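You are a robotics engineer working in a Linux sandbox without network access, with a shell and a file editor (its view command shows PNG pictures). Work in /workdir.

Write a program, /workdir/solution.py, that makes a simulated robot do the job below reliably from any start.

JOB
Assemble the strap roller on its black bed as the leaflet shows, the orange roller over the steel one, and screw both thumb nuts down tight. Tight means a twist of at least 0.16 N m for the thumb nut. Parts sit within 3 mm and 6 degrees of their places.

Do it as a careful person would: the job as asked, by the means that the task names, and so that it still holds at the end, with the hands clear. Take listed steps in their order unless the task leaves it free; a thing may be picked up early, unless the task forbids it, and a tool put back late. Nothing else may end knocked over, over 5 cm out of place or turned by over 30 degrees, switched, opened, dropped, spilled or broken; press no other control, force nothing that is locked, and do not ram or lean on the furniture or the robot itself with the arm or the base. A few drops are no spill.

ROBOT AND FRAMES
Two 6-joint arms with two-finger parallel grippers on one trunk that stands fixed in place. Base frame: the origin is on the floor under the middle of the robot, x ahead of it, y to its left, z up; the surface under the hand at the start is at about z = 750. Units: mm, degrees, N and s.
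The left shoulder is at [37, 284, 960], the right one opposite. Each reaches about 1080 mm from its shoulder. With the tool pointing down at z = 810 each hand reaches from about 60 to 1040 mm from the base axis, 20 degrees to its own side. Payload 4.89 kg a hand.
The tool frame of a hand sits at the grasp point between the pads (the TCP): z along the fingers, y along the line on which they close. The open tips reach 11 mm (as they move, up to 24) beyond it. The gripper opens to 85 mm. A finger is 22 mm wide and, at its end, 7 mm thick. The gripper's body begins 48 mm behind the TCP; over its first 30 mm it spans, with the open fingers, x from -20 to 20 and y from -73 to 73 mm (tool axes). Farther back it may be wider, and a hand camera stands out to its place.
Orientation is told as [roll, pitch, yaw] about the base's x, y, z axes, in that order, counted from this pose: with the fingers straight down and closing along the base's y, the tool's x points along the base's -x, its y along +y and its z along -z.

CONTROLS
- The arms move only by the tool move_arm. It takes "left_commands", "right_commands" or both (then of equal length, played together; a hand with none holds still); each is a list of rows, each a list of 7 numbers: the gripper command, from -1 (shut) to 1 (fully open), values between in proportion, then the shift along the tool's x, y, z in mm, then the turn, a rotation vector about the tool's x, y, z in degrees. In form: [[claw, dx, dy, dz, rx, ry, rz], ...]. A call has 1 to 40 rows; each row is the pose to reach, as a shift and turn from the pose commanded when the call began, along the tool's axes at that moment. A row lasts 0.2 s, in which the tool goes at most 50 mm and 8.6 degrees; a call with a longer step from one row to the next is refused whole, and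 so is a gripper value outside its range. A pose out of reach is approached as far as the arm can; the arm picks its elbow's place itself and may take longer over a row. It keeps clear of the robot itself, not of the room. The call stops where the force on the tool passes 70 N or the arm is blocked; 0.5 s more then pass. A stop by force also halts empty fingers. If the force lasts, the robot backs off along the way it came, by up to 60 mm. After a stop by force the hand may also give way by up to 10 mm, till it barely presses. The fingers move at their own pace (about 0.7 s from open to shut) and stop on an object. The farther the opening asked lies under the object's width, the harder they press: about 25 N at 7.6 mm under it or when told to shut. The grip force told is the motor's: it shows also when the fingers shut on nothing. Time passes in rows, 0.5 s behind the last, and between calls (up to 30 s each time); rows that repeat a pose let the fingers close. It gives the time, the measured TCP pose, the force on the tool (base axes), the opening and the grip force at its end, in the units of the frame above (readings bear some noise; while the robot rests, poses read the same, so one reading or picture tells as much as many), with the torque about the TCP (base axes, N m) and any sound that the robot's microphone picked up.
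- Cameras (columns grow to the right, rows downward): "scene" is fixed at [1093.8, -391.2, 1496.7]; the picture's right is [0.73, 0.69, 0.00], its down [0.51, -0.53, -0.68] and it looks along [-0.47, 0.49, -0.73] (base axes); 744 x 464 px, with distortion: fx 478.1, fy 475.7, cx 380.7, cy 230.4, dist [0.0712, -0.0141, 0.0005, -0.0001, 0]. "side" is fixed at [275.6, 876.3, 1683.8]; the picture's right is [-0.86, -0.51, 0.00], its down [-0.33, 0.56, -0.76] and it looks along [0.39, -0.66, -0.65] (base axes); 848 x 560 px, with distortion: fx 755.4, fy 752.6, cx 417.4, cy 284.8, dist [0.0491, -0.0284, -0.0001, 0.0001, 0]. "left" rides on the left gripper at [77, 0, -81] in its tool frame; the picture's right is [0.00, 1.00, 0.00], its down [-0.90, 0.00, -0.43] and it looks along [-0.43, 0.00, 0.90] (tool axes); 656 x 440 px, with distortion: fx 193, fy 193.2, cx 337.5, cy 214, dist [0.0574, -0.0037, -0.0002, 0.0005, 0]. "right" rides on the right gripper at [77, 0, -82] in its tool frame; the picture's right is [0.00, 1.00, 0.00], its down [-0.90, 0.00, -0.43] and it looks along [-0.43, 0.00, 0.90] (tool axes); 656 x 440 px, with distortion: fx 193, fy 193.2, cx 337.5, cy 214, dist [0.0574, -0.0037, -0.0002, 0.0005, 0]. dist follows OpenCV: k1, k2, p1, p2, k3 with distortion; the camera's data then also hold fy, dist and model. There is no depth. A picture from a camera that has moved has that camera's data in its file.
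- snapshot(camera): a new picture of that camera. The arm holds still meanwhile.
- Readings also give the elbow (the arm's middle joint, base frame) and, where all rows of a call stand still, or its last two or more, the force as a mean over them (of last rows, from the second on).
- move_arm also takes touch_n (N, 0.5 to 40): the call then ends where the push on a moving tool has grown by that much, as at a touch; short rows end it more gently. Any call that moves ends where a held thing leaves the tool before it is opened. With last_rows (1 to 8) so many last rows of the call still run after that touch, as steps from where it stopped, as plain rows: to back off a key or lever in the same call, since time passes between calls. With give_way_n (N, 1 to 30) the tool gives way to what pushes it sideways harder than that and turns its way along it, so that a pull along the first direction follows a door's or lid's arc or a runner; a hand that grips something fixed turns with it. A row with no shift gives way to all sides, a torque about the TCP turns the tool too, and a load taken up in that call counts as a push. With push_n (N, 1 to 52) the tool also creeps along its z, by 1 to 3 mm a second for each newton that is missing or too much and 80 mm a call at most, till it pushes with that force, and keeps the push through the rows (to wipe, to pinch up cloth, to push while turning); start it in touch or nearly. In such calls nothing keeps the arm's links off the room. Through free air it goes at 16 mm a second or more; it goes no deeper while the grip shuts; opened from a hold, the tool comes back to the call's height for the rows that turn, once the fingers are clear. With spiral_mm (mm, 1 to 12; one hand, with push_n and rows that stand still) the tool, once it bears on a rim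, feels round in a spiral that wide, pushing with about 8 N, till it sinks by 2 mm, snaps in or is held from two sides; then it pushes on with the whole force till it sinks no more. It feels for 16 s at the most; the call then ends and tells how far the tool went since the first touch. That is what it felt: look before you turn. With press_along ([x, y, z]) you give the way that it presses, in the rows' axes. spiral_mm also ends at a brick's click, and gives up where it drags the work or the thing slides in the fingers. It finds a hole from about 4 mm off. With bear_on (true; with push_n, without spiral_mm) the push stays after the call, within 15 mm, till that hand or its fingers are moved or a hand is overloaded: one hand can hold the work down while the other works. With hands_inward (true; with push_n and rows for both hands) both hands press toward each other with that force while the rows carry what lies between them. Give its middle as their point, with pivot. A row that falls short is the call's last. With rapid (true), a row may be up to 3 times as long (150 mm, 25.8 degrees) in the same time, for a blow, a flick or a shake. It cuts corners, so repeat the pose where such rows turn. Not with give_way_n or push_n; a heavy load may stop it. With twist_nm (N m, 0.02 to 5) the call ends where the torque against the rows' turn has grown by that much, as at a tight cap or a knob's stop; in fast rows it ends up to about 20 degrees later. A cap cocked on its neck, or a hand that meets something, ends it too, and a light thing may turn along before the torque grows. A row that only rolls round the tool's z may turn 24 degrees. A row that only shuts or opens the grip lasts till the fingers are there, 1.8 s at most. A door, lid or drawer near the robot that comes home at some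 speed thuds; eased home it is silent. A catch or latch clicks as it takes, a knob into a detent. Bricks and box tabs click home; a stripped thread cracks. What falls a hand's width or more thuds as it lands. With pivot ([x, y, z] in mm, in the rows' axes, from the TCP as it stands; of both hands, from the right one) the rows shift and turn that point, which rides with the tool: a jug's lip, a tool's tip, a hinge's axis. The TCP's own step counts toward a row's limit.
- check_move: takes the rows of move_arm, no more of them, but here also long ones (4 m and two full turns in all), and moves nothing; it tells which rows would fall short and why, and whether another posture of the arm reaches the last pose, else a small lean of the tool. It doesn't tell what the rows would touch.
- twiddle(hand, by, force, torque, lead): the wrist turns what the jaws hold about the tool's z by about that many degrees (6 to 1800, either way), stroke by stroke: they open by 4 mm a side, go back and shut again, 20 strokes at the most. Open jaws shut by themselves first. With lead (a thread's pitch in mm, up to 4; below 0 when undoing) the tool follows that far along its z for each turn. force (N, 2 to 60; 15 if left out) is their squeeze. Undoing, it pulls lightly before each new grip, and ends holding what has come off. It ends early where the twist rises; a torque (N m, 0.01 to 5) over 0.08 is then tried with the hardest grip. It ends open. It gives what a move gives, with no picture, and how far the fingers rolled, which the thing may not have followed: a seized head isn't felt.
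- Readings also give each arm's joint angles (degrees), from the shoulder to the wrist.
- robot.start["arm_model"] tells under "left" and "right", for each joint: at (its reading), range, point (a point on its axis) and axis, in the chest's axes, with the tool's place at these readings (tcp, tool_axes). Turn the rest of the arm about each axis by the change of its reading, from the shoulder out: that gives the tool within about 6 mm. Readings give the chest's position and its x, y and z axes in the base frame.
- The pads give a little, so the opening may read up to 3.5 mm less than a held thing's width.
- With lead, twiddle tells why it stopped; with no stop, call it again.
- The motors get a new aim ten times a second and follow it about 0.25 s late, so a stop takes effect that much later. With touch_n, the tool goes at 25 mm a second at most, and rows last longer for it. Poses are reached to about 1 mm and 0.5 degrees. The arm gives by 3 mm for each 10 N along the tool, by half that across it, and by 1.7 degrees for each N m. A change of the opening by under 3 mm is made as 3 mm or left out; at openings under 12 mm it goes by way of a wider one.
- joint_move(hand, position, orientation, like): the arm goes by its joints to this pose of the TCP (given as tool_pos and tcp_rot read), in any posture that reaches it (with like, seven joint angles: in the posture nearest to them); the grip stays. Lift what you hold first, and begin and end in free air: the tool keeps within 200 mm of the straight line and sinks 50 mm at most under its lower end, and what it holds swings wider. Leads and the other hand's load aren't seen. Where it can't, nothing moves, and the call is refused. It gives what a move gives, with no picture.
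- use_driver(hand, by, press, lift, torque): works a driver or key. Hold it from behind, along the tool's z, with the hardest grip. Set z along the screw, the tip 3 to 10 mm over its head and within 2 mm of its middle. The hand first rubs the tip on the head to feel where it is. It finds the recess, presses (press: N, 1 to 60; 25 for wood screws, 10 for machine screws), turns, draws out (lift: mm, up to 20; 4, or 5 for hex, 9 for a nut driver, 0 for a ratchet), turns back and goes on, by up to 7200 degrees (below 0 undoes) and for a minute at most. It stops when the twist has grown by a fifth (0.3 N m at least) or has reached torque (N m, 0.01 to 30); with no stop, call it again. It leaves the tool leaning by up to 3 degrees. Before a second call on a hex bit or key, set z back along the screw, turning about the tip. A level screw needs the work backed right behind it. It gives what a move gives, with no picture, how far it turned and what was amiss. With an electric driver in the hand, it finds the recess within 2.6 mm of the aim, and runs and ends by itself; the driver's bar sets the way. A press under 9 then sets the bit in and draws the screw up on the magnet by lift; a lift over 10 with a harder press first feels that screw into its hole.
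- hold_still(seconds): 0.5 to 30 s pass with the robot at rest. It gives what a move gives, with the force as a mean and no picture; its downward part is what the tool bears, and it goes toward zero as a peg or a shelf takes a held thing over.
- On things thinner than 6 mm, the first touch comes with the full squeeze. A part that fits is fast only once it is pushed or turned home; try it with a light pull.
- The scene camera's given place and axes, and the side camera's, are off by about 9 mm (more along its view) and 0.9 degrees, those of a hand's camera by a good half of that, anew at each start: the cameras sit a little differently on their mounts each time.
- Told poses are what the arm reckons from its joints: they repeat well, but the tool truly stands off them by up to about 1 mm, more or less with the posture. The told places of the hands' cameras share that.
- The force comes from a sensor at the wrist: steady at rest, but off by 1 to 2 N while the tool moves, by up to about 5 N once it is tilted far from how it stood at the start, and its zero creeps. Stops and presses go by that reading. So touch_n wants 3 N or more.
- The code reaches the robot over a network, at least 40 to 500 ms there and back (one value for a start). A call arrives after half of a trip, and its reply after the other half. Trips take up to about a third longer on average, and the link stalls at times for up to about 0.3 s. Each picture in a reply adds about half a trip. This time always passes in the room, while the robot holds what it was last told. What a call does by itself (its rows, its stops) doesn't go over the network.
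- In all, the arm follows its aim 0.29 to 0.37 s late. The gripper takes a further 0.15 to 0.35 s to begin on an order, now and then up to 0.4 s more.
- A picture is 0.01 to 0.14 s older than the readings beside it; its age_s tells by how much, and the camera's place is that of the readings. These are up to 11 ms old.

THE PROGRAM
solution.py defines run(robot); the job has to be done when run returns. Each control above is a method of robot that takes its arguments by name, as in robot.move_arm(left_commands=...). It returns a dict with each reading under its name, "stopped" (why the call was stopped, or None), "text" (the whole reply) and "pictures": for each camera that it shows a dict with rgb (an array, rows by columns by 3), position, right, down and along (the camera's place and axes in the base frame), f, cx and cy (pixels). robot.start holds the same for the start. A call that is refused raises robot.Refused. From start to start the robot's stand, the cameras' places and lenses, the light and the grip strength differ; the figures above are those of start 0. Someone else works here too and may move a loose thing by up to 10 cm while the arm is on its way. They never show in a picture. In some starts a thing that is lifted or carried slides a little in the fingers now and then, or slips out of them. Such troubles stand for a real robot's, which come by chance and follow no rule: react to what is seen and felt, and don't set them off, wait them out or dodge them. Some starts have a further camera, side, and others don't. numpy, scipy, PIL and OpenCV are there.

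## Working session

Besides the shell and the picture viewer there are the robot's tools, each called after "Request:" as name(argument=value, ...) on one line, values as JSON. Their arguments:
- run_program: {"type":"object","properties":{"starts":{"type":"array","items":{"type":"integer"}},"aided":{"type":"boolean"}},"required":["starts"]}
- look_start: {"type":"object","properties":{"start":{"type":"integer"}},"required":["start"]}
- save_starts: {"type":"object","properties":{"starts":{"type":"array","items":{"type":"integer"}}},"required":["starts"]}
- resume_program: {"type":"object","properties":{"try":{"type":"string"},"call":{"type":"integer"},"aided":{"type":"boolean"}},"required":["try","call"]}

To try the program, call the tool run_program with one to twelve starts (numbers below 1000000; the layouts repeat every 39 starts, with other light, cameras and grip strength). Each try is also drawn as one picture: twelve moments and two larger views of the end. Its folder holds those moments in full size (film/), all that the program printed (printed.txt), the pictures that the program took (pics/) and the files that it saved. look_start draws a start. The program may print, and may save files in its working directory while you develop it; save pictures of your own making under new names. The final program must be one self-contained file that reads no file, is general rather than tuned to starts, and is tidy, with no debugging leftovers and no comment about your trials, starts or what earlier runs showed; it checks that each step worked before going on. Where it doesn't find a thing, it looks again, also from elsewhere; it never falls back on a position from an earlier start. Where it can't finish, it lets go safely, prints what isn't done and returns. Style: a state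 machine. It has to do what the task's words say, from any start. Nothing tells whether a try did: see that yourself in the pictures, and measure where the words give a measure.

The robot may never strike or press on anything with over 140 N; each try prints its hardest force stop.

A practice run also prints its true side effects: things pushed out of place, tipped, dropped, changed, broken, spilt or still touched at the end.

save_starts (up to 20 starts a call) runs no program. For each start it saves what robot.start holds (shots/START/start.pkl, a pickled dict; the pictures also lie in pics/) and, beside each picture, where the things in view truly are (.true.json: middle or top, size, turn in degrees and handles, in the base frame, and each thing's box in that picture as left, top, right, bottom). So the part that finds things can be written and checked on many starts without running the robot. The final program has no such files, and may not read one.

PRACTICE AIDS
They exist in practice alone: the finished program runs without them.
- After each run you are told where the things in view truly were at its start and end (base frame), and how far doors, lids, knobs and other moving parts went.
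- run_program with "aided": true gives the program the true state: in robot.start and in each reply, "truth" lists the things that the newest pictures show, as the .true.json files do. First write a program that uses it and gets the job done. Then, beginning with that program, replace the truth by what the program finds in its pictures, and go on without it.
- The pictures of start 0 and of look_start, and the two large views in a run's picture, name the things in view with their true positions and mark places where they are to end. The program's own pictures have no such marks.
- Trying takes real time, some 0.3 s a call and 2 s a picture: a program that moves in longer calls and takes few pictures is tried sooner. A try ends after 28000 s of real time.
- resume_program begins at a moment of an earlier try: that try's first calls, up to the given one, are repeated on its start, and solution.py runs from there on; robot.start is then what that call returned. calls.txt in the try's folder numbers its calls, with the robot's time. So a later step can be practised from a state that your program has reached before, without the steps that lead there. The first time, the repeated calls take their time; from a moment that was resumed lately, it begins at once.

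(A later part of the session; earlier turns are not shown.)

```bash
cd /workdir && ls runs | tail -20 && for d in runs/022_*; do echo "#### $d"; grep -E "TROUBLE|INJECT|Not done|Done|not done" $d/log.txt | head -20; tail -3 $d/printed.txt; done
```

```text
021_start20
021_start21
021_start22
021_start23
021_start24
021_start25
021_start26
021_start27
022_start28
022_start29
022_start30
022_start31
022_start32
022_start33
022_start34
022_start35
022_start36
022_start37
022_start38
022_start39
#### runs/022_start28
  TROUBLE Trouble('the part has left the fingers')
  TROUBLE Trouble('the part has left the fingers')
Done.
#### runs/022_start29
Done.
#### runs/022_start30
#### runs/022_start31
Done.
#### runs/022_start32
#### runs/022_start33
Done.
#### runs/022_start34
Done.
#### runs/022_start35
#### runs/022_start36
  TROUBLE Trouble('the fingers did not close on the part')
Done.
#### runs/022_start37
Done.
#### runs/022_start38
Done.
#### runs/022_start39
```

```bash
cd /workdir && wc -l src/* && cat build.sh && ls runs/022_start28
```

```text
   203 src/p1_geo.py
   290 src/p2_models.py
   438 src/p3_vision.py
   198 src/p4_hand.py
   295 src/p5_plan.py
   225 src/p6_room.py
   361 src/p7_job.py
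  2010 total
#!/bin/bash
# build.sh [dev [extra.py]]
cd /workdir; cat src/p[0-9]*.py > solution.py
if [ "$1" = dev ]; then cat dev/trace.py >> solution.py; [ -n "$2" ] && cat "$2" >> solution.py; fi
python3 -c "exec(open('solution.py').read())" && wc -l solution.py
calls.txt
film
film.png
log.txt
pics
printed.txt
shots.pkl
solution.py
states.pkl
```

```bash
cd /workdir && cat src/p1_geo.py src/p2_models.py
```

```text
"""Assembles the strap roller in the leaflet's order and tightens its thumb nuts.

The hand cameras are calibrated on the bed, and every part is found by matching the edges of its model to their
pictures. Hand, grip and path are planned for reach and clearance. A state machine picks each part, measures it in
the fingers, lowers it by touch, checks its seat, and searches for it again if it was moved or lost.
Lengths are in mm, angles in degrees unless they are part of a twist, and poses are 4 x 4 matrices.
"""
from dataclasses import dataclass, field
from functools import lru_cache
from itertools import product

import cv2
import numpy as np
from scipy.linalg import eigh
from scipy.spatial.transform import Rotation

X, Y, Z = np.eye(3)
SIGNS = np.array(list(product((1, -1), repeat=3)))


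# ---------------------------------------------------------------- geometry

def pose(p=(0, 0, 0), turn=None):
    """A 4 x 4 pose from a place and a rotation matrix."""
    m = np.eye(4)
    m[:3, 3] = p
    if turn is not None:
        m[:3, :3] = turn
    return m


def about(axis, degrees):
    return cv2.Rodrigues(np.asarray(axis, float) * np.radians(degrees))[0]


def inverse(m):
    return pose(-m[:3, :3].T @ m[:3, 3], m[:3, :3].T)


def apply(m, points):
    return np.asarray(points, float) @ m[:3, :3].T + m[:3, 3]


def rotvec(turn):
    return Rotation.from_matrix(turn).as_rotvec()


def nudged(m, twist):
    """The pose shifted and turned about its own origin, along the outer axes."""
    return pose(m[:3, 3] + twist[:3], cv2.Rodrigues(np.array(twist[3:], float))[0] @ m[:3, :3])


def difference(m, start):
    return np.r_[m[:3, 3] - start[:3, 3], rotvec(m[:3, :3] @ start[:3, :3].T)]


def unit(v):
    v = np.asarray(v, float)
    return v / np.maximum(np.linalg.norm(v, axis=-1, keepdims=True), 1e-9)


def within(points, xs, ys):
    return (points[:, 0] > xs[0]) & (points[:, 0] < xs[1]) & (points[:, 1] > ys[0]) & (points[:, 1] < ys[1])


class Boxes:
    """A body as a union of turned boxes."""

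    def __init__(self, items=()):
        items = list(items)
        self.middle = np.array([i[0] for i in items], float).reshape(-1, 3)
        self.axes = np.array([i[1] for i in items], float).reshape(-1, 3, 3)
        self.half = np.array([i[2] for i in items], float).reshape(-1, 3)

    @staticmethod
    def of(middle, axes, half):
        boxes = Boxes()
        boxes.middle, boxes.axes, boxes.half = middle, axes, half
        return boxes

    @staticmethod
    def join(bodies):
        bodies = [Boxes(), *bodies]
        return Boxes.of(*(np.concatenate([getattr(b, k) for b in bodies]) for k in ("middle", "axes", "half")))

    def at(self, m):
        return Boxes.of(apply(m, self.middle), m[:3, :3] @ self.axes, self.half)

    def first_hit(self, eye, points, margin=0.0):
        """At what multiple of the way from the eye to each point the first box, grown by the margin, is met."""
        start = np.einsum("bi,bij->bj", eye - self.middle, self.axes)[:, None]
        step = (points - eye) @ self.axes
        step[np.abs(step) < 1e-6] = 1e-6
        half = np.maximum(self.half + margin, 0.01)[:, None]
        middle, spread = -start / step, half / np.abs(step)
        enter, leave = (middle - spread).max(2), (middle + spread).min(2)
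        return np.where((enter < leave) & (enter > 0), enter, np.inf).min(0, initial=np.inf)

    def hides(self, eye, points, margin):
        return self.first_hit(eye, points, margin) < 1

    def distance(self, points):
        """How far each point is from the body; 0 inside it."""
        local = (points - self.middle[:, None]) @ self.axes
        return np.linalg.norm(np.maximum(np.abs(local) - self.half[:, None], 0), axis=2).min(0, initial=np.inf)

    def gap(self, other, limit=25.0):
        """A lower bound of the distance between two bodies, up to the limit."""
        apart = other.middle[None] - self.middle[:, None]
        extent = [(np.abs(b.axes) * b.half[:, None]).sum(2) for b in (self, other)]
        i, j = np.nonzero((np.abs(apart) - extent[0][:, None] - extent[1][None]).max(2) < limit)
        if not len(i):
            return limit
        a, b = self.axes[i].transpose(0, 2, 1), other.axes[j].transpose(0, 2, 1)
        crossed = np.cross(a[:, :, None], b[:, None]).reshape(-1, 9, 3)
        lines = np.concatenate([a, b, unit(crossed)], 1)
        gaps = (np.abs(lines @ apart[i, j][:, :, None]) - np.abs(lines @ self.axes[i]) @ self.half[i][:, :, None]
                - np.abs(lines @ other.axes[j]) @ other.half[j][:, :, None])[:, :, 0]
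        gaps[:, 6:][np.linalg.norm(crossed, axis=2) < 1e-3] = -1e3
        return min(limit, gaps.max(1).min())


def block(xs, ys, zs):
    spans = np.sort(np.array([xs, ys, zs], float))
    return spans.mean(1), np.eye(3), (spans[:, 1] - spans[:, 0]) / 2


def circle(radius, x=0.0, y=0.0, corners=36):
    angles = (np.arange(corners) + 0.5) * 2 * np.pi / corners
    return np.c_[x + radius * np.cos(angles), y + radius * np.sin(angles)]


def rounded(xs, ys, radii):
    """A rectangle's outline with rounded corners, anticlockwise from the corner at the highest x and y."""
    outline = []
    for k, radius in enumerate(np.broadcast_to(radii, 4)):
        sx, sy = ((1, 1), (-1, 1), (-1, -1), (1, -1))[k]
        angles = np.radians(90 * k + np.linspace(0, 90, 7 if radius else 1))
        outline.append(np.c_[xs[sx > 0] + radius * (np.cos(angles) - sx), ys[sy > 0] + radius * (np.sin(angles) - sy)])
    return np.vstack(outline)


class Shape:
    """What a thing looks like: sampled edges with the normals of their two faces, and boxes that fill it."""

    def __init__(self, spacing=2.0):
        self.spacing, self.lines, self.blocks = spacing, [], []

    def line(self, a, b, face, other_face, smooth=False):
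        a, b = np.array(a, float), np.array(b, float)
        length = np.linalg.norm(b - a)
        count = max(1, int(round(length / self.spacing + 0.013)))
        for share in (np.arange(count) + 0.5) / count:
            self.lines.append(np.r_[a + share * (b - a), unit(b - a), face, other_face, smooth, length / count])

    def rim(self, outline, z, up, closed=True):
        for a, b in zip(outline, np.roll(outline, -1, 0) if closed else outline[1:]):
            self.line([*a, z], [*b, z], up * Z, unit([b[1] - a[1], a[0] - b[0], 0]))

    def posts(self, outline, z0, z1, top_outline=None):
        sides = unit(np.c_[(np.roll(outline, -1, 0) - outline)[:, ::-1] * [1, -1], np.zeros(len(outline))])
        tops = outline if top_outline is None else top_outline
        for corner, top, side, before in zip(outline, tops, sides, np.roll(sides, 1, 0)):
            self.line([*corner, z0], [*top, z1], side, before, smooth=side @ before > 0.8)

    def prism(self, outline, z0, z1):
        self.rim(outline, z0, -1)
        self.rim(outline, z1, 1)
        self.posts(outline, z0, z1)

    def fill(self, xs, ys, zs, radius=0.0):
        xs, ys, cut = np.sort(xs), np.sort(ys), np.array([radius, -radius]) * 0.6
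        self.blocks.append(block(xs, ys + cut, zs))
        if radius:
            self.blocks.append(block(xs + cut, ys, zs))

    def fill_round(self, radius, zs, x=0.0, y=0.0, boxes=6):
        half = [radius, radius * np.tan(np.pi / 2 / boxes), (zs[1] - zs[0]) / 2]
        for k in range(boxes):
            self.blocks.append((np.array([x, y, np.mean(zs)]), about(Z, 180 * k / boxes), half))

    def done(self, frame=np.eye(4)):
        lines, turn = np.array(self.lines).reshape(-1, 14), frame[:3, :3].T
        self.points = apply(frame, lines[:, :3])
        self.along, self.face, self.other_face = lines[:, 3:6] @ turn, lines[:, 6:9] @ turn, lines[:, 9:12] @ turn
        self.smooth, self.length = lines[:, 12] > 0, lines[:, 13]
        self.body = Boxes(self.blocks).at(frame)
        self.core = np.average(self.body.middle, 0, self.body.half.prod(1))
        return self

    def seen_from(self, eye):
        """The edge samples that show from a place in the shape's frame."""
        rays = eye - self.points
        one, other = (rays * self.face).sum(1) > 0, (rays * self.other_face).sum(1) > 0
        index = np.nonzero(np.where(self.smooth, one ^ other, one | other))[0]
        return index[~self.body.hides(eye, self.points[index], -0.7)]

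    @lru_cache(maxsize=None)
    def outline_from(self, direction):
        """A few dozen samples, spread evenly over the edges that show from afar in a direction."""
        index = self.seen_from(260 * unit(direction))
        lengths = np.cumsum(self.length[index] * np.linalg.norm(np.cross(self.along[index], unit(direction)), axis=1))
        return index[np.searchsorted(lengths, (np.arange(48) + 0.5) / 48 * lengths[-1])]


# ---------------------------------------------------------------- the kit

TABLE_Z = 750.0
BOARD_THICK, BED_TOP, STUD_TOP = 24.0, 25.0, 144.0
BOARD_X, BOARD_Y = (-75.0, 84.5), (-425.0, 195.0)
BED_X, BED_Y = (-47.7, 47.7), (-81.7, 81.7)
STUD_X, STUD_Y = 12.0, 61.0
SURE, LIKELY, ABSENT = 0.45, 0.35, 0.2   # levels of evidence for a pose


def bed_shape():
    """The origin lies on the board, under the middle of the bed."""
    shape = Shape(4.0)
    outline = rounded(BED_X, BED_Y, 7)
    shape.rim(outline, BED_TOP - 0.65, 1)
    shape.rim(outline, 0.9, -1)
    shape.fill(BED_X, BED_Y, (0, BED_TOP))
    shape.spacing = 3.0
    for side in (1, -1):
        stud, tip = circle(4, STUD_X, side * STUD_Y), circle(3, STUD_X, side * STUD_Y, 12)
        shape.posts(stud, BED_TOP + 4, STUD_TOP - 2.5)
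        shape.rim(tip, STUD_TOP - 0.2, 1)
        shape.fill_round(4, (BED_TOP, STUD_TOP), STUD_X, side * STUD_Y, 4)
        for x, y in ((STUD_X, 45 * side), (-30, 15 * side)):
            shape.fill((x - 3, x + 3), (y - 3, y + 3), (BED_TOP, BED_TOP + 12))
    return shape.done()


def sheet_block(depths, heights):
    """A slab of the leaflet, which leans back from the front edge of its stand."""
    sheet = pose([79.5, -75, 25], about(Y, 36.1))
    middle, _, half = block(depths, (-212, 212), heights)
    return apply(sheet, middle), sheet[:3, :3], half


def board_shape():
    """The project board in the bed's frame, with the table, the parts' cradles and the leaflet on its stand."""
    shape = Shape(8.0)
    shape.rim(rounded(BOARD_X, BOARD_Y, 0), 0, 1)
    shape.fill(BOARD_X, BOARD_Y, (-BOARD_THICK, 0))
    shape.fill((-900, 900), (-1200, 1200), (-100, -BOARD_THICK))
    for side in (1, -1):
        for x in (-3, 57):
            ys = -235 + side * np.array([37.0, 47.0])
            shape.fill((x - 14, x + 14), ys, (0, 11))
            shape.fill((x - 14, x - 8), ys, (0, 22))
            shape.fill((x + 8, x + 14), ys, (0, 22))
        shape.fill((-72, -38), -245 + side * np.array([37.0, 47.0]), (0, 7))
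    shape.fill((85, 270), (-295, 145), (-BOARD_THICK, 25))
    shape.blocks += [sheet_block((8, 16), (0, 30)), sheet_block((0, 12), (30, 330))]   # its lower edge can be eased back
    return shape.done()


def cheek_shape():
    shape = Shape()
    outline = rounded((-20.9, 20.9), (-16.9, 16.9), (12, 12, 0, 0))
    slot = [[-7.6, -16.9], [-7.6, -4.5], [7.6, -4.5], [7.6, -16.9]]
    shape.rim(outline, -36.9, -1)
    shape.posts(outline, -36.9, 36.8)
    shape.rim(np.vstack([outline[:-1], slot, outline[-1:]]), 36.8, 1)
    shape.rim(circle(4.6, 0, 7, 16)[::-1], 36.8, 1)
    shape.rim(circle(4.6, 0, 7, 16)[::-1], -36.9, -1)
    shape.line([-7.6, -16.9, -18], [7.6, -16.9, -18], -Y, Z)
    for side in (1, -1):
        shape.line([7.6 * side, -16.9, -18], [7.6 * side, -16.9, 36.8], -Y, -side * X)
        shape.fill((7.6 * side, 21 * side), (-17, 8), (-37, 37))
    shape.fill((-13, 13), (-4.5, 17), (-37, 37))
    shape.fill((-17.5, 17.5), (-4.5, 13.5), (-37, 37))
    shape.fill((-21, 21), (-17, 0), (-37, -18))
    return shape.done()


def roller_shape():
    shape = Shape()
    shape.prism(circle(15, corners=48), -35, 35)
    shape.fill_round(15, (-35, 35))
    shape.fill_round(7, (-48.5, 48.5), boxes=3)
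    for side in (1, -1):
        shape.posts(circle(7), 35 * side, 48 * side)
        shape.rim(circle(7, corners=20), 48 * side, side)
    return shape.done(pose(turn=about(X, 90)))


def pad_shape():
    shape = Shape(1.5)
    shape.prism(rounded((-6.8, 6.8), (-5.3, 5.3), 0), -13.85, 13.85)
    shape.fill((-7, 7), (-5.5, 5.5), (-14, 14))
    return shape.done()


def bridge_shape():
    shape = Shape(2.5)
    shape.prism(rounded((-11.8, 11.8), (-73.8, 73.8), 5.8), -5.9, 5.9)
    shape.fill((-12, 12), (-74, 74), (-6, 6), 5)
    for side, up in product((1, -1), repeat=2):
        shape.rim(circle(5, 0, STUD_Y * side, 16)[::-1], 5.9 * up, up)
    return shape.done()


def nut_shape():
    shape = Shape()
    shape.prism(circle(15, corners=12), -3, 8.4)
    shape.rim(circle(9, corners=24), -8.4, -1)
    shape.posts(circle(9, corners=24), -8.4, -3)
    shape.rim(circle(4.2, corners=16)[::-1], 8.4, 1)
    shape.rim(circle(4.2, corners=16)[::-1], -8.4, -1)
    shape.fill_round(14.5, (-3, 8.5))
    shape.fill_round(9, (-8.5, -3), boxes=4)
    return shape.done()


def guide_shape():
    shape = Shape()
    outline = rounded((-12.8, 12.8), (-25.8, 25.8), 2.8)
    shape.rim(outline, -23.4, -1)
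    shape.posts(outline, -23.4, 23.3)
    shape.fill((-13, 13), (-26, 26), (-23.5, 16.3), 2.5)
    for side in (1, -1):
        shape.rim(side * rounded((-12.8, 12.8), (11.1, 25.8), (2.8, 2.8, 0, 0)), 23.3, 1)
        shape.rim(circle(3.5, 0, 15 * side, 12)[::-1], -23.4, -1)
        shape.line([12.8 * side, -11.1, 16.3], [12.8 * side, 11.1, 16.3], side * X, Z)
        shape.fill((-13, 13), (11.1 * side, 26 * side), (0, 23.5), 2.5)
        for end in (1, -1):
            shape.line([12.8 * side, 11.1 * end, 16.3], [12.8 * side, 11.1 * end, 23.3], side * X, -end * Y)
    return shape.done()


@dataclass(eq=False)
class Jaw:
    """Two opposite faces of a part that the fingers can close on."""
    axis: np.ndarray
    between: tuple         # the block whose sides they are
    points: tuple = ()     # the preferred points to grip
    passes: tuple = ()     # and the lengths by which the tips pass them

    @property
    def width(self):
        return 2 * self.between[2] @ self.axis


@dataclass(eq=False)
class Kind:
    """A sort of part, with the origin in its middle and z up as it is mounted."""
    shape: Shape
    colour: str
    rests: list = field(default_factory=list)   # (turn, height of the origin, turn about the vertical that repeats it)
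    alike: list = field(default_factory=list)   # turns that leave it the same
    jaws: list = field(default_factory=list)
    swing: float = 180.0                        # how far a grip may lean about the closing axis
    sure: float = SURE                          # the evidence that a true pose passes and a chance match does not
    brinks: list = field(default_factory=list)  # like the rests, for slants from which it tips into a useful rest


def centred(*half):
    return block(*((-h, h) for h in half))


LEVEL = np.eye(3)
HALF_TURNS = [LEVEL, about(Z, 180), about(X, 180), about(Y, 180)]
ROLLER = dict(shape=roller_shape(), rests=[(LEVEL, 19.0, 180), (LEVEL, 15.0, 180)], swing=30.0,
              alike=[about(Y, a) @ h for a in range(0, 360, 6) for h in HALF_TURNS[:2]],
              jaws=[Jaw(X, centred(15, 35, 2), [(0, 0, 0), (0, 12, 0), (0, -12, 0), (0, 24, 0), (0, -24, 0)], (10, 7)),
                    Jaw(Y, block((-8, 8), (-35, 35), (8, 15)), [(0, 0, 15)], (6.5,))])
BED = Kind(bed_shape(), "black", [(LEVEL, 0.0, 360)])
BOARD = Kind(board_shape(), "")
LEAFLET_EDGE = Boxes([sheet_block((0, 12), (0, 40))])
STEEL, RUBBER = Kind(colour="grey", sure=0.4, **ROLLER), Kind(colour="orange", **ROLLER)
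CHEEK = Kind(cheek_shape(), "green",
             [(LEVEL, 37.0, 360), (about(X, 90), 17.0, 360), (about(X, -90), 17.0, 360), (about(Y, 90), 21.0, 360),
              (about(Y, -90), 21.0, 360), (about(X, 180), 37.0, 360)], [LEVEL],
             [Jaw(X, block((-21, 21), (-17, 5), (-37, 37)), [(0, -4, 20), (0, -4, 0), (0, -4, -20)], (14, 4)),
              Jaw(Y, centred(10, 17, 37), [(0, 0, 20), (0, 0, 0), (0, 0, -20)], (14, 4)), Jaw(Z, centred(19, 15, 37))])
PAD = Kind(pad_shape(), "brass", [(LEVEL, 14.0, 180), (about(X, 90), 5.5, 180), (about(Y, 90), 7.0, 180)], HALF_TURNS,
           [Jaw(X, centred(7, 5.5, 14), [(0, 0, 6), (0, 0, 0)], (6, 3)), Jaw(Y, centred(7, 5.5, 14)), Jaw(Z, centred(7, 5.5, 14))])
BRIDGE = Kind(bridge_shape(), "grey", [(LEVEL, 14.0, 180), (LEVEL, 6.0, 180), (about(Y, 90), 12.0, 180)], HALF_TURNS,
              [Jaw(X, centred(12, 56, 6), [(0, 0, 0), (0, 18, 0), (0, -18, 0)], (9, 4)), Jaw(Z, centred(12, 56, 6))],
              sure=0.55, brinks=[(about(Y, 50), 13.0, 180)])
NUT = Kind(nut_shape(), "brass", [(LEVEL, 8.5, 30), (about(X, 180), 8.5, 30), (about(X, 90), 14.5, 360)],
           [about(Z, a) for a in range(0, 360, 30)],
           [Jaw(X, block((-14.5, 14.5), (-4, 4), (-3, 8.5)), [(0, 0, 2.5)], (8.5, 4)), Jaw(Z, centred(7, 7, 8.5))])
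GUIDE = Kind(guide_shape(), "blue",
             [(LEVEL, 23.5, 180), (about(Y, 90), 13.0, 360), (about(X, 90), 26.0, 360), (about(X, 180), 23.5, 180)],
             HALF_TURNS[:2], [Jaw(Y, centred(11, 26, 23.5), [(0, 0, 8), (0, 0, -6)], (14, 7)),
                              Jaw(X, block((-13, 13), (-24, 24), (-23.5, 16)), [(0, 0, 4)], (10, 6)),
                              *(Jaw(Z, block((-13, 13), (11 * s, 26 * s), (-23.5, 23.5))) for s in (1, -1))])


@dataclass(eq=False)
class Step:
    """One part's place in the leaflet."""
    name: str
    kind: Kind
    seat: np.ndarray       # in the bed's frame
    entry: float           # how far above the seat it first meets its guides
    last_rim: float        # how far above the seat it passes the last edge that can catch it
    slots: tuple = ()      # the sides of the cheeks whose slots guide it


CHEEK_STEPS = {1: Step("left cheek", CHEEK, pose([STUD_X, 54, 62]), 119, 12),
               -1: Step("right cheek", CHEEK, pose([STUD_X, -54, 62], about(Z, 180)), 119, 12)}
FIRST_NUT = Step("left thumb nut", NUT, pose([STUD_X, STUD_Y, 136.5]), 16, 15)
STEPS = [
    *CHEEK_STEPS.values(),
    Step("steel roller", STEEL, pose([STUD_X, 0, 51]), 63, 53, (1, -1)),
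    Step("orange roller", RUBBER, pose([STUD_X, 0, 81]), 33, 23, (1, -1)),
    Step("left pressure pad", PAD, pose([STUD_X, 43, 102]), 11, 10, (1,)),
    Step("right pressure pad", PAD, pose([STUD_X, -43, 102]), 11, 10, (-1,)),
    Step("bridge bar", BRIDGE, pose([STUD_X, 0, 122]), 28, 8.5),
    FIRST_NUT,
    Step("right thumb nut", NUT, pose([STUD_X, -STUD_Y, 136.5]), 16, 15),
    FIRST_NUT,   # once more, since the second nut may have taken load off it
    Step("strap guide", GUIDE, pose([-30, 0, 48.5]), 12, 10),
]
PITCH, THREAD_START = 1.25, 8.0   # a nut meets the thread this far above its seat


@dataclass(eq=False)
class Thing:
    """Something in the room. Its pose is told in the frame of what carries it, and is None while it is missing."""
    kind: Kind
    pose: np.ndarray = None
    holder: object = None      # the hand that holds it
    base: object = None        # the bed, once it is mounted
    step: Step = None
    last_seen: np.ndarray = None
    vouched: bool = False      # it was missed in one picture and then found in its place, so no picture rules it out

    def frame(self, tool=None):
        if self.holder:
            return self.holder.tool if tool is None else tool
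        return self.base.pose if self.base else np.eye(4)

    def place(self, tool=None):
        return self.frame(tool) @ self.pose

    def hand_over(self, holder=None, base=None):
        place = self.place()
        if self.holder:
            self.holder.held = None
        if holder:
            holder.held = self
        self.holder, self.base, self.vouched = holder, base, False
        self.pose = inverse(self.frame()) @ place

    def go_missing(self):
        self.hand_over()
        self.last_seen, self.pose, self.step = self.pose, None, None


def bodies(things):
    return Boxes.join([t.kind.shape.body.at(t.place()) for t in things if t.pose is not None and t.holder is None])


# ---------------------------------------------------------------- the robot's shape

FULL_OPENING = 85.0
DOWN = np.diag([-1.0, 1.0, -1.0])
UPPER_ARM, FOREARM, SIDE_OFFSET, WRIST_OFFSET, HAND_LENGTH = 425.0, 392.0, 134.0, 100.0, 242.0


def tip_length(opening):
    """How far the finger tips reach beyond the TCP."""
    return np.sqrt(57.5 ** 2 - (opening / 2 - 5.5) ** 2) - 33.0


def beam(a, b, across, half_width, half_thickness):
    a, b = np.array(a, float), np.array(b, float)
    along = unit(b - a)
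    return ((a + b) / 2, np.column_stack([across, np.cross(along, across), along]),
            [half_width, half_thickness, np.linalg.norm(b - a) / 2])


@lru_cache(maxsize=None)
def hand_body(opening, camera=True):
    """The gripper in its tool frame."""
    tip, half, shut = tip_length(opening), opening / 2, 1 - opening / FULL_OPENING
    blocks = [block((-20, 20), (-22, 22), (-62, -48)), block((-20, 20), (-45, 45), (-100, -62)),
              block((-38, 38), (-38, 38), (-290, -95)), block((-60, -35), (-24, 24), (-132, -78))]
    for s in (1, -1):
        blocks += [block((-11, 11), (s * half, s * (half + 7.5)), (tip - 38, tip)),
                   beam((0, s * (half + 5), tip - 6), (0, s * (half + 27), tip - 49), X, 9, 4),
                   block((-13.5, 13.5), (s * (half + 1), s * (half + 16)), (tip - 50, tip - 35)),
                   beam((0, s * (half + 8), tip - 40), (0, s * (half + 28), tip - 52), X, 13.5, 7),
                   beam((0, s * (half + 25), tip - 46), (0, s * (62 - 7 * shut), 24 * shut - 93), X, 14, 7.5),
                   beam((0, s * 13, -77), (0, s * (half + 7.7), tip - 40), X, 19.5, 6.5)]
    if camera:
        blocks += [(np.array([83.0, 0, -94]), about(Y, -25.5), [17, 17, 17]), block((35, 80), (-8, 8), (-130, -95))]
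    return Boxes(blocks)
```

```bash
cd /workdir && cat src/p3_vision.py
```

```text
# ---------------------------------------------------------------- seeing

ARM_ERROR = np.array([0.6, 0.6, 0.5, 0.002, 0.002, 0.002])
MOUNT_ERROR = np.array([5, 5, 6, 0.012, 0.012, 0.012])
ON_A_SURFACE = np.array([8, 8, 0.3, 0.002, 0.002, 0.2])
ANY_WAY = np.array([6, 6, 6, 0.15, 0.15, 0.15])
FINE = (1.5, 1.0, 0.8, 0.7, 0.6)
DIRECTIONS = 8
EDGE_TRUST = 60.0    # a thing's edges in one picture weigh at most as much as this many samples
BLOOM = 0.5          # pixels by which a full contrast shifts an edge toward its dark side


def camera_pose(picture):
    u, _, v = np.linalg.svd(np.column_stack([picture["right"], picture["down"], picture["along"]]))
    return pose(picture["position"], u @ v)


def ramp(values, low, high):
    return np.clip((values - low) / (high - low), 0, 1)


def colour_share(rgb, colour):
    """How well pixels fit a part's colour, from 0 to 1, in light from deep shade to glare."""
    r, g, b = np.moveaxis(rgb, -1, 0)
    top = np.maximum(np.maximum(r, g), b) + 10
    if colour == "green":
        return ramp((g - r) / top, 0.0, 0.12) * ramp((g - b) / top, -0.04, 0.02)
    if colour == "blue":
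        return ramp((b - r) / top, 0.1, 0.3) * ramp((b - g) / top, -0.04, 0.03)
    if colour == "orange":
        return ramp((r - b) / top, 0.25, 0.45) * ramp((r - g) / (r - b + 10).clip(1), 0.3, 0.45)
    if colour == "brass":
        return (ramp((r - b) / top, 0.25, 0.5) * ramp((r - g) / (r - b + 10).clip(1), 0.55, 0.42)
                * ramp((r - g) / top, -0.12, -0.03))
    grey = ramp((top - 10 - np.minimum(np.minimum(r, g), b)) / top, 0.6, 0.4)
    return grey * ramp(top, 230, 170) if colour == "black" else grey


class View:
    """A picture of a hand's camera. Its fix is the twist from the told pose of the tool to the true one."""

    def __init__(self, hand, picture):
        self.hand, self.opening = hand, round(hand.opening)
        self.image = cv2.GaussianBlur(picture["rgb"].astype(np.float32), (0, 0), 0.7)
        self.focal = np.array([picture["f"], picture.get("fy", picture["f"])])
        self.centre = np.array([picture["cx"], picture["cy"]])
        self.distortion = np.array(picture.get("dist", np.zeros(5)), float)
        self.told, self.fix = hand.tool, np.zeros(6)
        self.maps = {}

    @property
    def tool(self):
        return nudged(self.told, self.fix)

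    @property
    def camera(self):
        return self.tool @ self.hand.mount

    def project(self, points):
        """Pixels of points, their derivatives by the points, and which of them lie well inside the picture."""
        camera = self.camera
        local = (points - camera[:3, 3]) @ camera[:3, :3]
        depth = np.maximum(local[:, 2:], 1.0)
        flat = local[:, :2] / depth
        x, y = flat.T
        k1, k2, p1, p2, k3 = self.distortion
        r = np.minimum(x * x + y * y, 4.0)
        swell = 1 + r * (k1 + r * (k2 + r * k3))
        skew = np.c_[2 * p1 * x * y + p2 * (r + 2 * x * x), p1 * (r + 2 * y * y) + 2 * p2 * x * y]
        pixels = (flat * swell[:, None] + skew) * self.focal + self.centre
        slope = (camera[:3, :2].T - flat[:, :, None] * camera[:3, 2]) * (self.focal * swell[:, None] / depth)[:, :, None]
        inside = (depth[:, 0] > 20) & (r < 2.5) & ((pixels > 8) & (pixels < np.array(self.image.shape[1::-1]) - 8)).all(1)
        return pixels, slope, inside

    def sample(self, pixels):
        pixels = pixels.astype(np.float32)
        return cv2.remap(self.image, pixels[..., 0], pixels[..., 1], cv2.INTER_CUBIC, borderMode=cv2.BORDER_REPLICATE)

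    def showing(self, thing, scene):
        """The thing's edge samples that this picture shows, and their share of those that face the camera."""
        place, eye, shape = thing.place(self.tool), self.camera[:3, 3], thing.kind.shape
        facing = shape.seen_from(apply(inverse(place), eye))
        points = apply(place, shape.points[facing])
        inside = self.project(points)[2] & (np.linalg.norm(points - eye, axis=1) < 650)
        index, points = facing[inside], points[inside]
        screens = [hand_body(self.opening, False).at(self.tool)]
        for other in scene:
            if other is not thing and other.pose is not None and other.holder in (None, self.hand):
                screens.append(other.kind.shape.body.at(other.place(self.tool)))
        index = index[~Boxes.join(screens).hides(eye, points, -0.3 if thing.holder else 0.8)]
        return index, len(index) / max(len(facing), 1)

    def match(self, thing, index, width):
        """Looks for edges across the thing's samples: their points, pixel gradients, offsets, support and lengths."""
        place, shape = thing.place(self.tool), thing.kind.shape
        points = apply(place, shape.points[index])
        pixels, slope, _ = self.project(points)
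        along = (slope @ (shape.along[index] @ place[:3, :3].T)[:, :, None])[:, :, 0]
        length = np.minimum(np.linalg.norm(along, axis=1) * shape.length[index], 4.0)
        along = unit(along)
        across = along[:, ::-1] * [1, -1]
        steps = np.arange(-int(5 * width) - 4, int(5 * width) + 5) / 2
        line = pixels[:, None] + across[:, None] * steps[:, None]
        before, middle, after = (self.sample(line + shift * along[:, None]) for shift in (-1, 0, 1))
        profile = (before + middle + after) / 3
        rise = np.linalg.norm(profile[:, 2:] - profile[:, :-2], axis=2)
        sideways = np.linalg.norm(after - before, axis=2)[:, 2:-2] / 2
        left, peak, right = rise[:, :-2], rise[:, 1:-1], rise[:, 2:]
        found = (peak > left) & (peak >= right)
        offsets = steps[2:-2] + found * 0.25 * (left - right) / np.minimum(left - 2 * peak + right, -1e-6)
        bright = profile.mean(2) + 10
        offsets = offsets + BLOOM * (bright[:, 4:] - bright[:, :-4]) / (bright[:, 4:] + bright[:, :-4])
        strength = np.maximum(peak - 1.5 * sideways, 0) * 160 / (profile[:, 2:-2].max(2) + 60)
        weights = found * strength / (strength + 10) * np.exp(-offsets ** 2 / (2 * width ** 2))
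        support = weights.sum(1)
        offset = (weights * offsets).sum(1) / (support + 1e-9)
        return points, (across[:, None] @ slope)[:, 0], offset, support, length

    def colour_fit(self, thing, index):
        """How well the faces next to the thing's samples have its colour. Glare may hide any colour."""
        place, shape = thing.place(self.tool), thing.kind.shape
        rays = unit(apply(inverse(place), self.camera[:3, 3]) - shape.points[index])
        faces = np.where(((rays * shape.face[index]).sum(1) < (rays * shape.other_face[index]).sum(1))[:, None],
                         shape.face[index], shape.other_face[index])
        rgb = self.sample(self.project(apply(place, shape.points[index] - 2.5 * faces))[0][None])[0]
        return np.maximum(colour_share(rgb, thing.kind.colour), 0.4 * ramp(rgb.max(1), 240, 250)).mean()


def fit(views, scene, free, widths=FINE, calibrate=False):
    """Moves the free things, each within its spread, until the models' edges lie on those of the pictures.

    To calibrate, it also moves the cameras on their mounts and the tool in each view.
    """
    used = [t for t in scene if t.pose is not None and (t in free or t.base in free)]
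    hands = list({id(v.hand): v.hand for v in views}.values()) if calibrate else []
    moving = views if calibrate else []
    column = {id(item): 6 * k for k, item in enumerate([*hands, *moving, *free])}
    starts = {thing: thing.pose for thing in free}
    spread = np.concatenate([MOUNT_ERROR] * len(hands) + [ARM_ERROR] * len(moving) + list(free.values()))
    for turn, width in enumerate(widths):
        if turn % 3 == 0:
            shown = [(v, t, v.showing(t, scene)[0]) for v in views for t in used if t.holder in (None, v.hand)]
        errors = [h.mount_error for h in hands] + [v.fix for v in moving] + [difference(t.pose, starts[t]) for t in free]
        normal, pull = np.diag(spread ** -2.0), -np.concatenate(errors) / spread ** 2
        for view, thing, index in shown:
            if len(index) < 4:
                continue
            points, gradient, offset, support, length = view.match(thing, index, width)
            weight = support / (support + 0.15) * length / 3
            weight /= (1 + weight.sum() / EDGE_TRUST) * max(width, 0.7) ** 2

            def lever(frame, axes=LEVEL):
                return np.c_[gradient @ axes, np.cross(points - frame[:3, 3], gradient) @ axes]

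            terms = {id(t): lever(t.place(view.tool), t.frame(view.tool)[:3, :3]) for t in (thing, thing.base) if t in free}
            if calibrate:
                terms.update({id(view): -lever(view.tool), id(view.hand): -lever(view.camera, view.camera[:3, :3])})
            rows = np.hstack(list(terms.values()))
            at = np.concatenate([column[key] + np.arange(6) for key in terms])
            normal[np.ix_(at, at)] += rows.T @ (rows * weight[:, None])
            pull[at] += rows.T @ (weight * offset)
        change = iter(np.linalg.solve(normal, pull).reshape(-1, 6))
        for hand in hands:
            hand.mount_error = hand.mount_error + next(change)
        for view in moving:
            view.fix = view.fix + next(change)
        for thing in free:
            thing.pose = nudged(thing.pose, next(change))


def balanced_mean(values, weights, directions):
    """Halfway between the mean of the values and their mean in the direction where they are lowest."""
    mean = np.average(values, weights=weights)
    floor = 0.04 * weights.sum() * np.eye(3)
    found, whole = (directions.T @ (directions * w[:, None]) for w in (weights * values, weights))
    return (mean + eigh(found + mean * floor, whole + floor, eigvals_only=True)[0]) / 2


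def evidence(thing, views, scene, least_share=0.2):
    """How well the pictures bear out the pose of a thing and all it carries, from 0 to 1; None if they hide it."""
    scores, weights = [], []
    for view, piece in product(views, [thing] + [t for t in scene if t.base is thing]):
        index, share = view.showing(piece, scene)
        if share > least_share and len(index) >= 12:
            _, gradient, _, support, length = view.match(piece, index, 0.8)
            edges = balanced_mean(support / (support + 0.15), length, unit(gradient))
            scores.append(edges * (0.4 + 0.6 * min(1.0, view.colour_fit(piece, index) / 0.6)))
            weights.append(length.sum() * share)
    return np.average(scores, weights=weights) if scores else None


def widened(image, size=3):
    return cv2.dilate(image, np.ones((size, size)))


def search_maps(view):
    """The picture without distortion, and per direction how near each pixel is to an edge that runs that way."""
    if not view.maps:
        lens = np.array([[view.focal[0], 0, view.centre[0]], [0, view.focal[1], view.centre[1]], [0, 0, 1]])
        image = cv2.undistort(view.image, lens, view.distortion)
        dx, dy = (cv2.Sobel(image, cv2.CV_32F, *order) / 8 for order in ((1, 0), (0, 1)))
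        cos, sin = (dx * dx - dy * dy).sum(2), (2 * dx * dy).sum(2)
        energy = np.hypot(cos, sin) + 1e-6
        strength = np.sqrt(energy) * 160 / (image.max(2) + 60)
        strength = strength ** 2 / (strength ** 2 + 8 ** 2)
        layers = []
        for angle in np.arange(DIRECTIONS) * 2 * np.pi / DIRECTIONS:
            layer = strength * ramp((cos * np.cos(angle) + sin * np.sin(angle)) / energy, 0.45, 0.9)
            layers.append(cv2.GaussianBlur(widened(layer.astype(np.float32), 2), (0, 0), 0.7))
        view.maps = {"image": image, "edges": np.array(layers)}
    return view.maps


def pinhole_cells(view, points, shifts):
    """Flat pixel numbers in the search maps for all points under all shifts; 0 where they leave the picture."""
    camera = view.camera
    lens = np.array([[view.focal[0], 0, view.centre[0] + 0.5], [0, view.focal[1], view.centre[1] + 0.5], [0, 0, 1]])
    to_pixels = camera[:3, :3] @ lens.T
    base, moved = ((points - camera[:3, 3]) @ to_pixels).astype(np.float32), (shifts @ to_pixels).astype(np.float32)
    scale = 1 / np.maximum(moved[:, None, 2] + base[:, 2], 10)
    u, v = (((moved[:, None, k] + base[:, k]) * scale).astype(np.int32) for k in (0, 1))
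    rows, columns = view.image.shape[:2]
    return np.where((u > 0) & (u < columns) & (v > 0) & (v < rows), v * columns + u, 0)


def covered(view, things):
    """The pixels of the search maps that the hand and the given things take up."""
    mask = np.zeros(view.image.shape[:2], np.uint8)
    boxes = Boxes.join([hand_body(view.opening, False).at(view.tool), bodies(things)])
    for middle, axes, half in zip(boxes.middle, boxes.axes, boxes.half):
        local = apply(inverse(view.camera), middle + (SIGNS * (half + 0.5)) @ axes.T)
        if local[:, 2].min() > 5:
            corners = local[:, :2] / local[:, 2:] * view.focal + view.centre
            cv2.fillConvexPoly(mask, cv2.convexHull(np.round(corners).astype(np.int32)), 1)
    mask[0, 0] = 1
    return mask.astype(bool)


def candidates(kind, views, known, spots, turns, count):
    """The poses that match the pictures best, coarsely, among all the given spots and (turn, offset) pairs."""
    shape, layers = kind.shape, []
    likely, seen = np.zeros(len(spots)), np.zeros(len(spots))
    for view in views:
        maps, hidden = search_maps(view), covered(view, known)
        colour = colour_share(maps["image"], kind.colour).astype(np.float32)
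        layers.append((view, np.where(hidden, 0.3, maps["edges"]).astype(np.float32).ravel(),
                       np.where(hidden, 0.4, colour).ravel()))
        cells = pinhole_cells(view, np.array([turn @ shape.core + offset for turn, offset in (turns[0], turns[-1])]), spots)
        near = widened(cv2.blur(colour * ~hidden, (3, 3)), 5).ravel()
        likely += near[cells].max(1)
        seen += ~hidden.ravel()[cells].all(1)
    spots = spots[(seen > 0) & (likely > 0.3 * seen)]
    tiles = np.unique(np.floor(spots / 70), axis=0, return_inverse=True)[1].ravel()
    results = []
    for tile in np.unique(tiles):
        group = spots[tiles == tile]
        centre = group.mean(0)
        nearest = sorted((layer for layer in layers if layer[0].project(centre[None])[2][0]),
                         key=lambda layer: np.linalg.norm(layer[0].camera[:3, 3] - centre))[:3]
        for turn, offset in turns if nearest else []:
            place, total, weight = pose(centre + offset, turn), 0.0, 0.0
            for view, edges, colour in nearest:
                eye = view.camera[:3, 3]
                index = shape.outline_from(tuple(np.round(unit(apply(inverse(place), eye)) * 8)))
                points = apply(place, shape.points[index])
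                along = (view.project(points)[1] @ (shape.along[index] @ turn.T)[:, :, None])[:, :, 0]
                layer = np.round(np.arctan2(-along[:, 0], along[:, 1]) * DIRECTIONS / np.pi).astype(int) % DIRECTIONS
                inner = apply(place, (shape.points[index[::3]] + shape.core) / 2)
                cells = pinhole_cells(view, np.vstack([points, inner]), group - centre)
                score = edges[cells[:, :len(index)] + layer * colour.size].mean(1)
                closeness = np.linalg.norm(eye - centre) ** -2
                total = total + closeness * score * (0.4 + 0.6 * colour[cells[:, len(index):]].mean(1))
                weight += closeness
            for _ in range(3):
                best = np.argmax(total)
                results.append((total[best] / weight, pose(group[best] + offset, turn)))
                total[np.linalg.norm(group - group[best], axis=1) < 6] = 0.0
    return distinct(kind, [place for _, place in sorted(results, key=lambda result: -result[0])], count, 6.0)


def distinct(kind, places, count, apart):
    """The first few of the poses that differ from those before them."""
    chosen = []
    for place in places:
        if len(chosen) < count and all(mismatch(kind, place, other) > apart for other in chosen):
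            chosen.append(place)
    return chosen


class Clues:
    """Per pixel of a view: the depth of the known things, the fit of a colour, and the edges that may be a part's."""

    def __init__(self, view, colour, known):
        self.view, self.rows, self.columns = view, *view.image.shape[:2]
        maps, camera = search_maps(view), view.camera
        flat = (np.indices((self.columns, self.rows)).T - view.centre) / view.focal
        rays = np.dstack([flat, np.ones((self.rows, self.columns))])
        few = cv2.resize(rays, None, fx=0.25, fy=0.25)
        screens = Boxes.join([hand_body(view.opening, False).at(view.tool), bodies(known)])
        depth = screens.first_hit(camera[:3, 3], apply(camera, few.reshape(-1, 3)), -0.1).clip(1, 2000)
        self.depth = cv2.resize(depth.reshape(few.shape[:2]), (self.columns, self.rows)).ravel()
        self.surface = apply(camera, rays.reshape(-1, 3) * self.depth[:, None])
        self.colour = colour_share(maps["image"], colour).astype(np.float32).ravel()
        self.any_edge = widened(maps["edges"].max(0)).ravel()
        self.edges = maps["edges"].ravel()

    def look_up(self, local):
        """The pixel numbers of points in the camera's frame, and which of the points are in sight."""
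        scale, focal, centre = 1 / np.maximum(local[..., 2], 10), self.view.focal.tolist(), self.view.centre.tolist()
        u, v = ((local[..., k] * scale * focal[k] + (centre[k] + 0.5)).astype(np.int32) for k in (0, 1))
        inside = (u > 0) & (u < self.columns) & (v > 0) & (v < self.rows)
        cells = (v * self.columns + u) * inside
        return cells, inside & (local[..., 2] < self.depth.take(cells) + 4)

    def discount(self, others, known):
        """Weakens the edges of known things, and those that all views show at the same spot of a known surface."""
        shared, sighted = np.ones(len(self.depth)), False
        for other in others:
            cells, seen = other.look_up(apply(inverse(other.view.camera), self.surface))
            shared, sighted = np.minimum(shared, np.where(seen, other.any_edge[cells], 1.0)), sighted | seen
        modelled = np.zeros(len(self.depth))
        for thing in known:
            points = apply(thing.place(), thing.kind.shape.points[self.view.showing(thing, known)[0]])
            modelled[pinhole_cells(self.view, points, np.zeros((1, 3)))] = 1
        explained = np.maximum(widened(modelled.reshape(self.rows, -1)).ravel(), np.where(sighted, shared, 0.5))
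        edges = np.float32(self.edges.reshape(DIRECTIONS, -1) * (1 - 0.65 * explained))
        for layer, _ in product(edges.reshape(DIRECTIONS, self.rows, -1), range(6)):
            layer[:] = np.maximum(layer, 0.8 * widened(layer))
        self.edges = edges.ravel()


class SlantSearch:
    """Finds a part that lies at any slant, on or against known things, by many short climbs from random poses."""

    def __init__(self, kind, views, known):
        self.shape, self.random = kind.shape, np.random.default_rng(0)
        self.clues = [Clues(view, kind.colour, known) for view in views]
        for clues in self.clues:
            clues.discount([other for other in self.clues if other is not clues], known)

    def scores(self, turns, places):
        """How well the pictures show the part's edges and colour in each of the poses."""
        shape, total = self.shape, 0.0
        for clues in self.clues:
            view, edges, colour = clues.view, clues.edges, clues.colour
            axes, offsets = view.camera[:3, :3], places - view.camera[:3, 3]
            toward = np.round(-4 * unit((offsets[:, None] @ turns)[:, 0]))
            _, first, which = np.unique(toward @ [1, 9, 81], return_index=True, return_inverse=True)
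            index = np.array([shape.outline_from(tuple(direction)) for direction in toward[first]])
            inner = 0.75 * shape.points[index[:, ::2]] + 0.25 * shape.core
            to_camera, middles = np.float32(turns.transpose(0, 2, 1) @ axes), np.float32(offsets @ axes)[:, None]
            points, along, inner = (np.float32(table)[which] @ to_camera for table in (shape.points[index], shape.along[index], inner))
            points += middles
            du, dv = (along[..., k] * points[..., 2] - points[..., k] * along[..., 2] for k in (0, 1))
            layer = np.round(np.arctan2(-du, dv) * (DIRECTIONS / np.pi)).astype(np.int32) % DIRECTIONS
            cells, seen = clues.look_up(points)
            score = np.where(seen, edges.take(cells + layer * colour.size), 0.35).mean(1)
            cells, seen = clues.look_up(inner + middles)
            total = total + score * (0.2 + 0.8 * np.where(seen, colour.take(cells), 0.5).mean(1))
        return total

    def promising(self, spots):
        """The spots that show the part's colour where they are in sight."""
        fits, sights = 0.0, 0.0
        for clues in self.clues:
            view, colour = clues.view, clues.colour
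            cells, seen = clues.look_up(apply(inverse(view.camera), spots))
            near = widened(cv2.blur(colour.reshape(view.image.shape[:2]), (3, 3))).ravel()
            fits, sights = fits + near[cells] * seen, sights + seen
        return spots[(sights > 1) & (fits > 0.5 * sights)]

    @staticmethod
    def crowding(places, scores):
        """How many better poses lie in the same neighbourhood as each pose."""
        cells = np.floor(places / 30) @ [1, 100, 10000]
        order = np.lexsort((-scores, cells))
        return (np.arange(len(order)) - np.searchsorted(cells[order], cells[order]))[np.argsort(order)]

    def climb(self, spots):
        """The best poses that are reached from among the spots; the best comes first."""
        spots, turns, places = self.promising(spots), [], []
        for _ in range(min(40, 2 * len(spots))):
            turns.append(Rotation.random(4000, self.random).as_matrix())
            places.append(self.random.choice(spots, 4000))
        if not turns:
            return []
        scores, turns, places = map(np.concatenate, (list(map(self.scores, turns, places)), turns, places))
        arms = np.array([np.linalg.norm(np.cross(self.shape.points, axis), axis=1).max() for axis in LEVEL])
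        for climbers, stride in ((1000, 6.0), (500, 4.0), (250, 3.0), (100, 2.0)):
            kept = np.argsort(-scores * 0.8 ** (self.crowding(places, scores) * 20 / climbers))[:climbers]
            turns, places, scores = turns[kept], places[kept], scores[kept]
            parents = np.arange(4000) % climbers
            for _ in range(12):
                steps = self.random.normal(size=(4000, 6)) * self.random.uniform(0.3, stride, (4000, 1))
                tried = turns[parents] @ Rotation.from_rotvec(steps[:, 3:] / arms).as_matrix(), places[parents] + steps[:, :3]
                reached = self.scores(*tried)
                best = reached.reshape(-1, climbers).argmax(0) * climbers + np.arange(climbers)
                best = best[reached[best] > scores]
                for old, new in zip((turns, places, scores), (*tried, reached)):
                    old[parents[best]] = new[best]
        return [pose(places[k], turns[k]) for k in np.argsort(-scores)]


def nearest_alike(kind, place, turn):
    """The same pose of a symmetric part, told with the axes that are nearest to the given ones."""
    options = place[:3, :3] @ np.array(kind.alike or [LEVEL])
    return pose(place[:3, 3], options[np.argmax((options * turn).sum((1, 2)))])


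def mismatch(kind, place, other):
    """The largest distance between matching points of a part in two poses."""
    points = kind.shape.points[::15]
    place = nearest_alike(kind, place, other[:3, :3])
    return np.linalg.norm(apply(place, points) - apply(other, points), axis=1).max()


def resting_turns(kind, rests, frame):
    """(turn, offset) pairs for all headings of the given ways to rest."""
    step = np.degrees(3.5 / np.linalg.norm(kind.shape.points[:, :2], axis=1).max())
    return [(about(Z, heading) @ frame[:3, :3] @ turn, height * Z) for turn, height, period in rests
            for heading in np.linspace(0, period, int(np.ceil(period / min(step, 15))), endpoint=False)]


def grid(xs, ys, step):
    return np.array([(x, y, 0.0) for x in np.arange(xs[0], xs[1] + 0.1, step) for y in np.arange(ys[0], ys[1] + 0.1, step)])


def best_pose(thing, places, views, scene, spread):
    """Refines each pose against the pictures, and returns the best with its evidence. The thing keeps its own pose."""
    kept, best = thing.pose, (0.0, None)
    for place in places:
        thing.pose = place
        fit(views, scene, {thing: spread}, (2.5, 1.8, 1.3, 1.0, 0.8, 0.7))
        best = max(best, (evidence(thing, views, scene) or 0.0, thing.pose), key=lambda result: result[0])
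    thing.pose = kept
    return best
```

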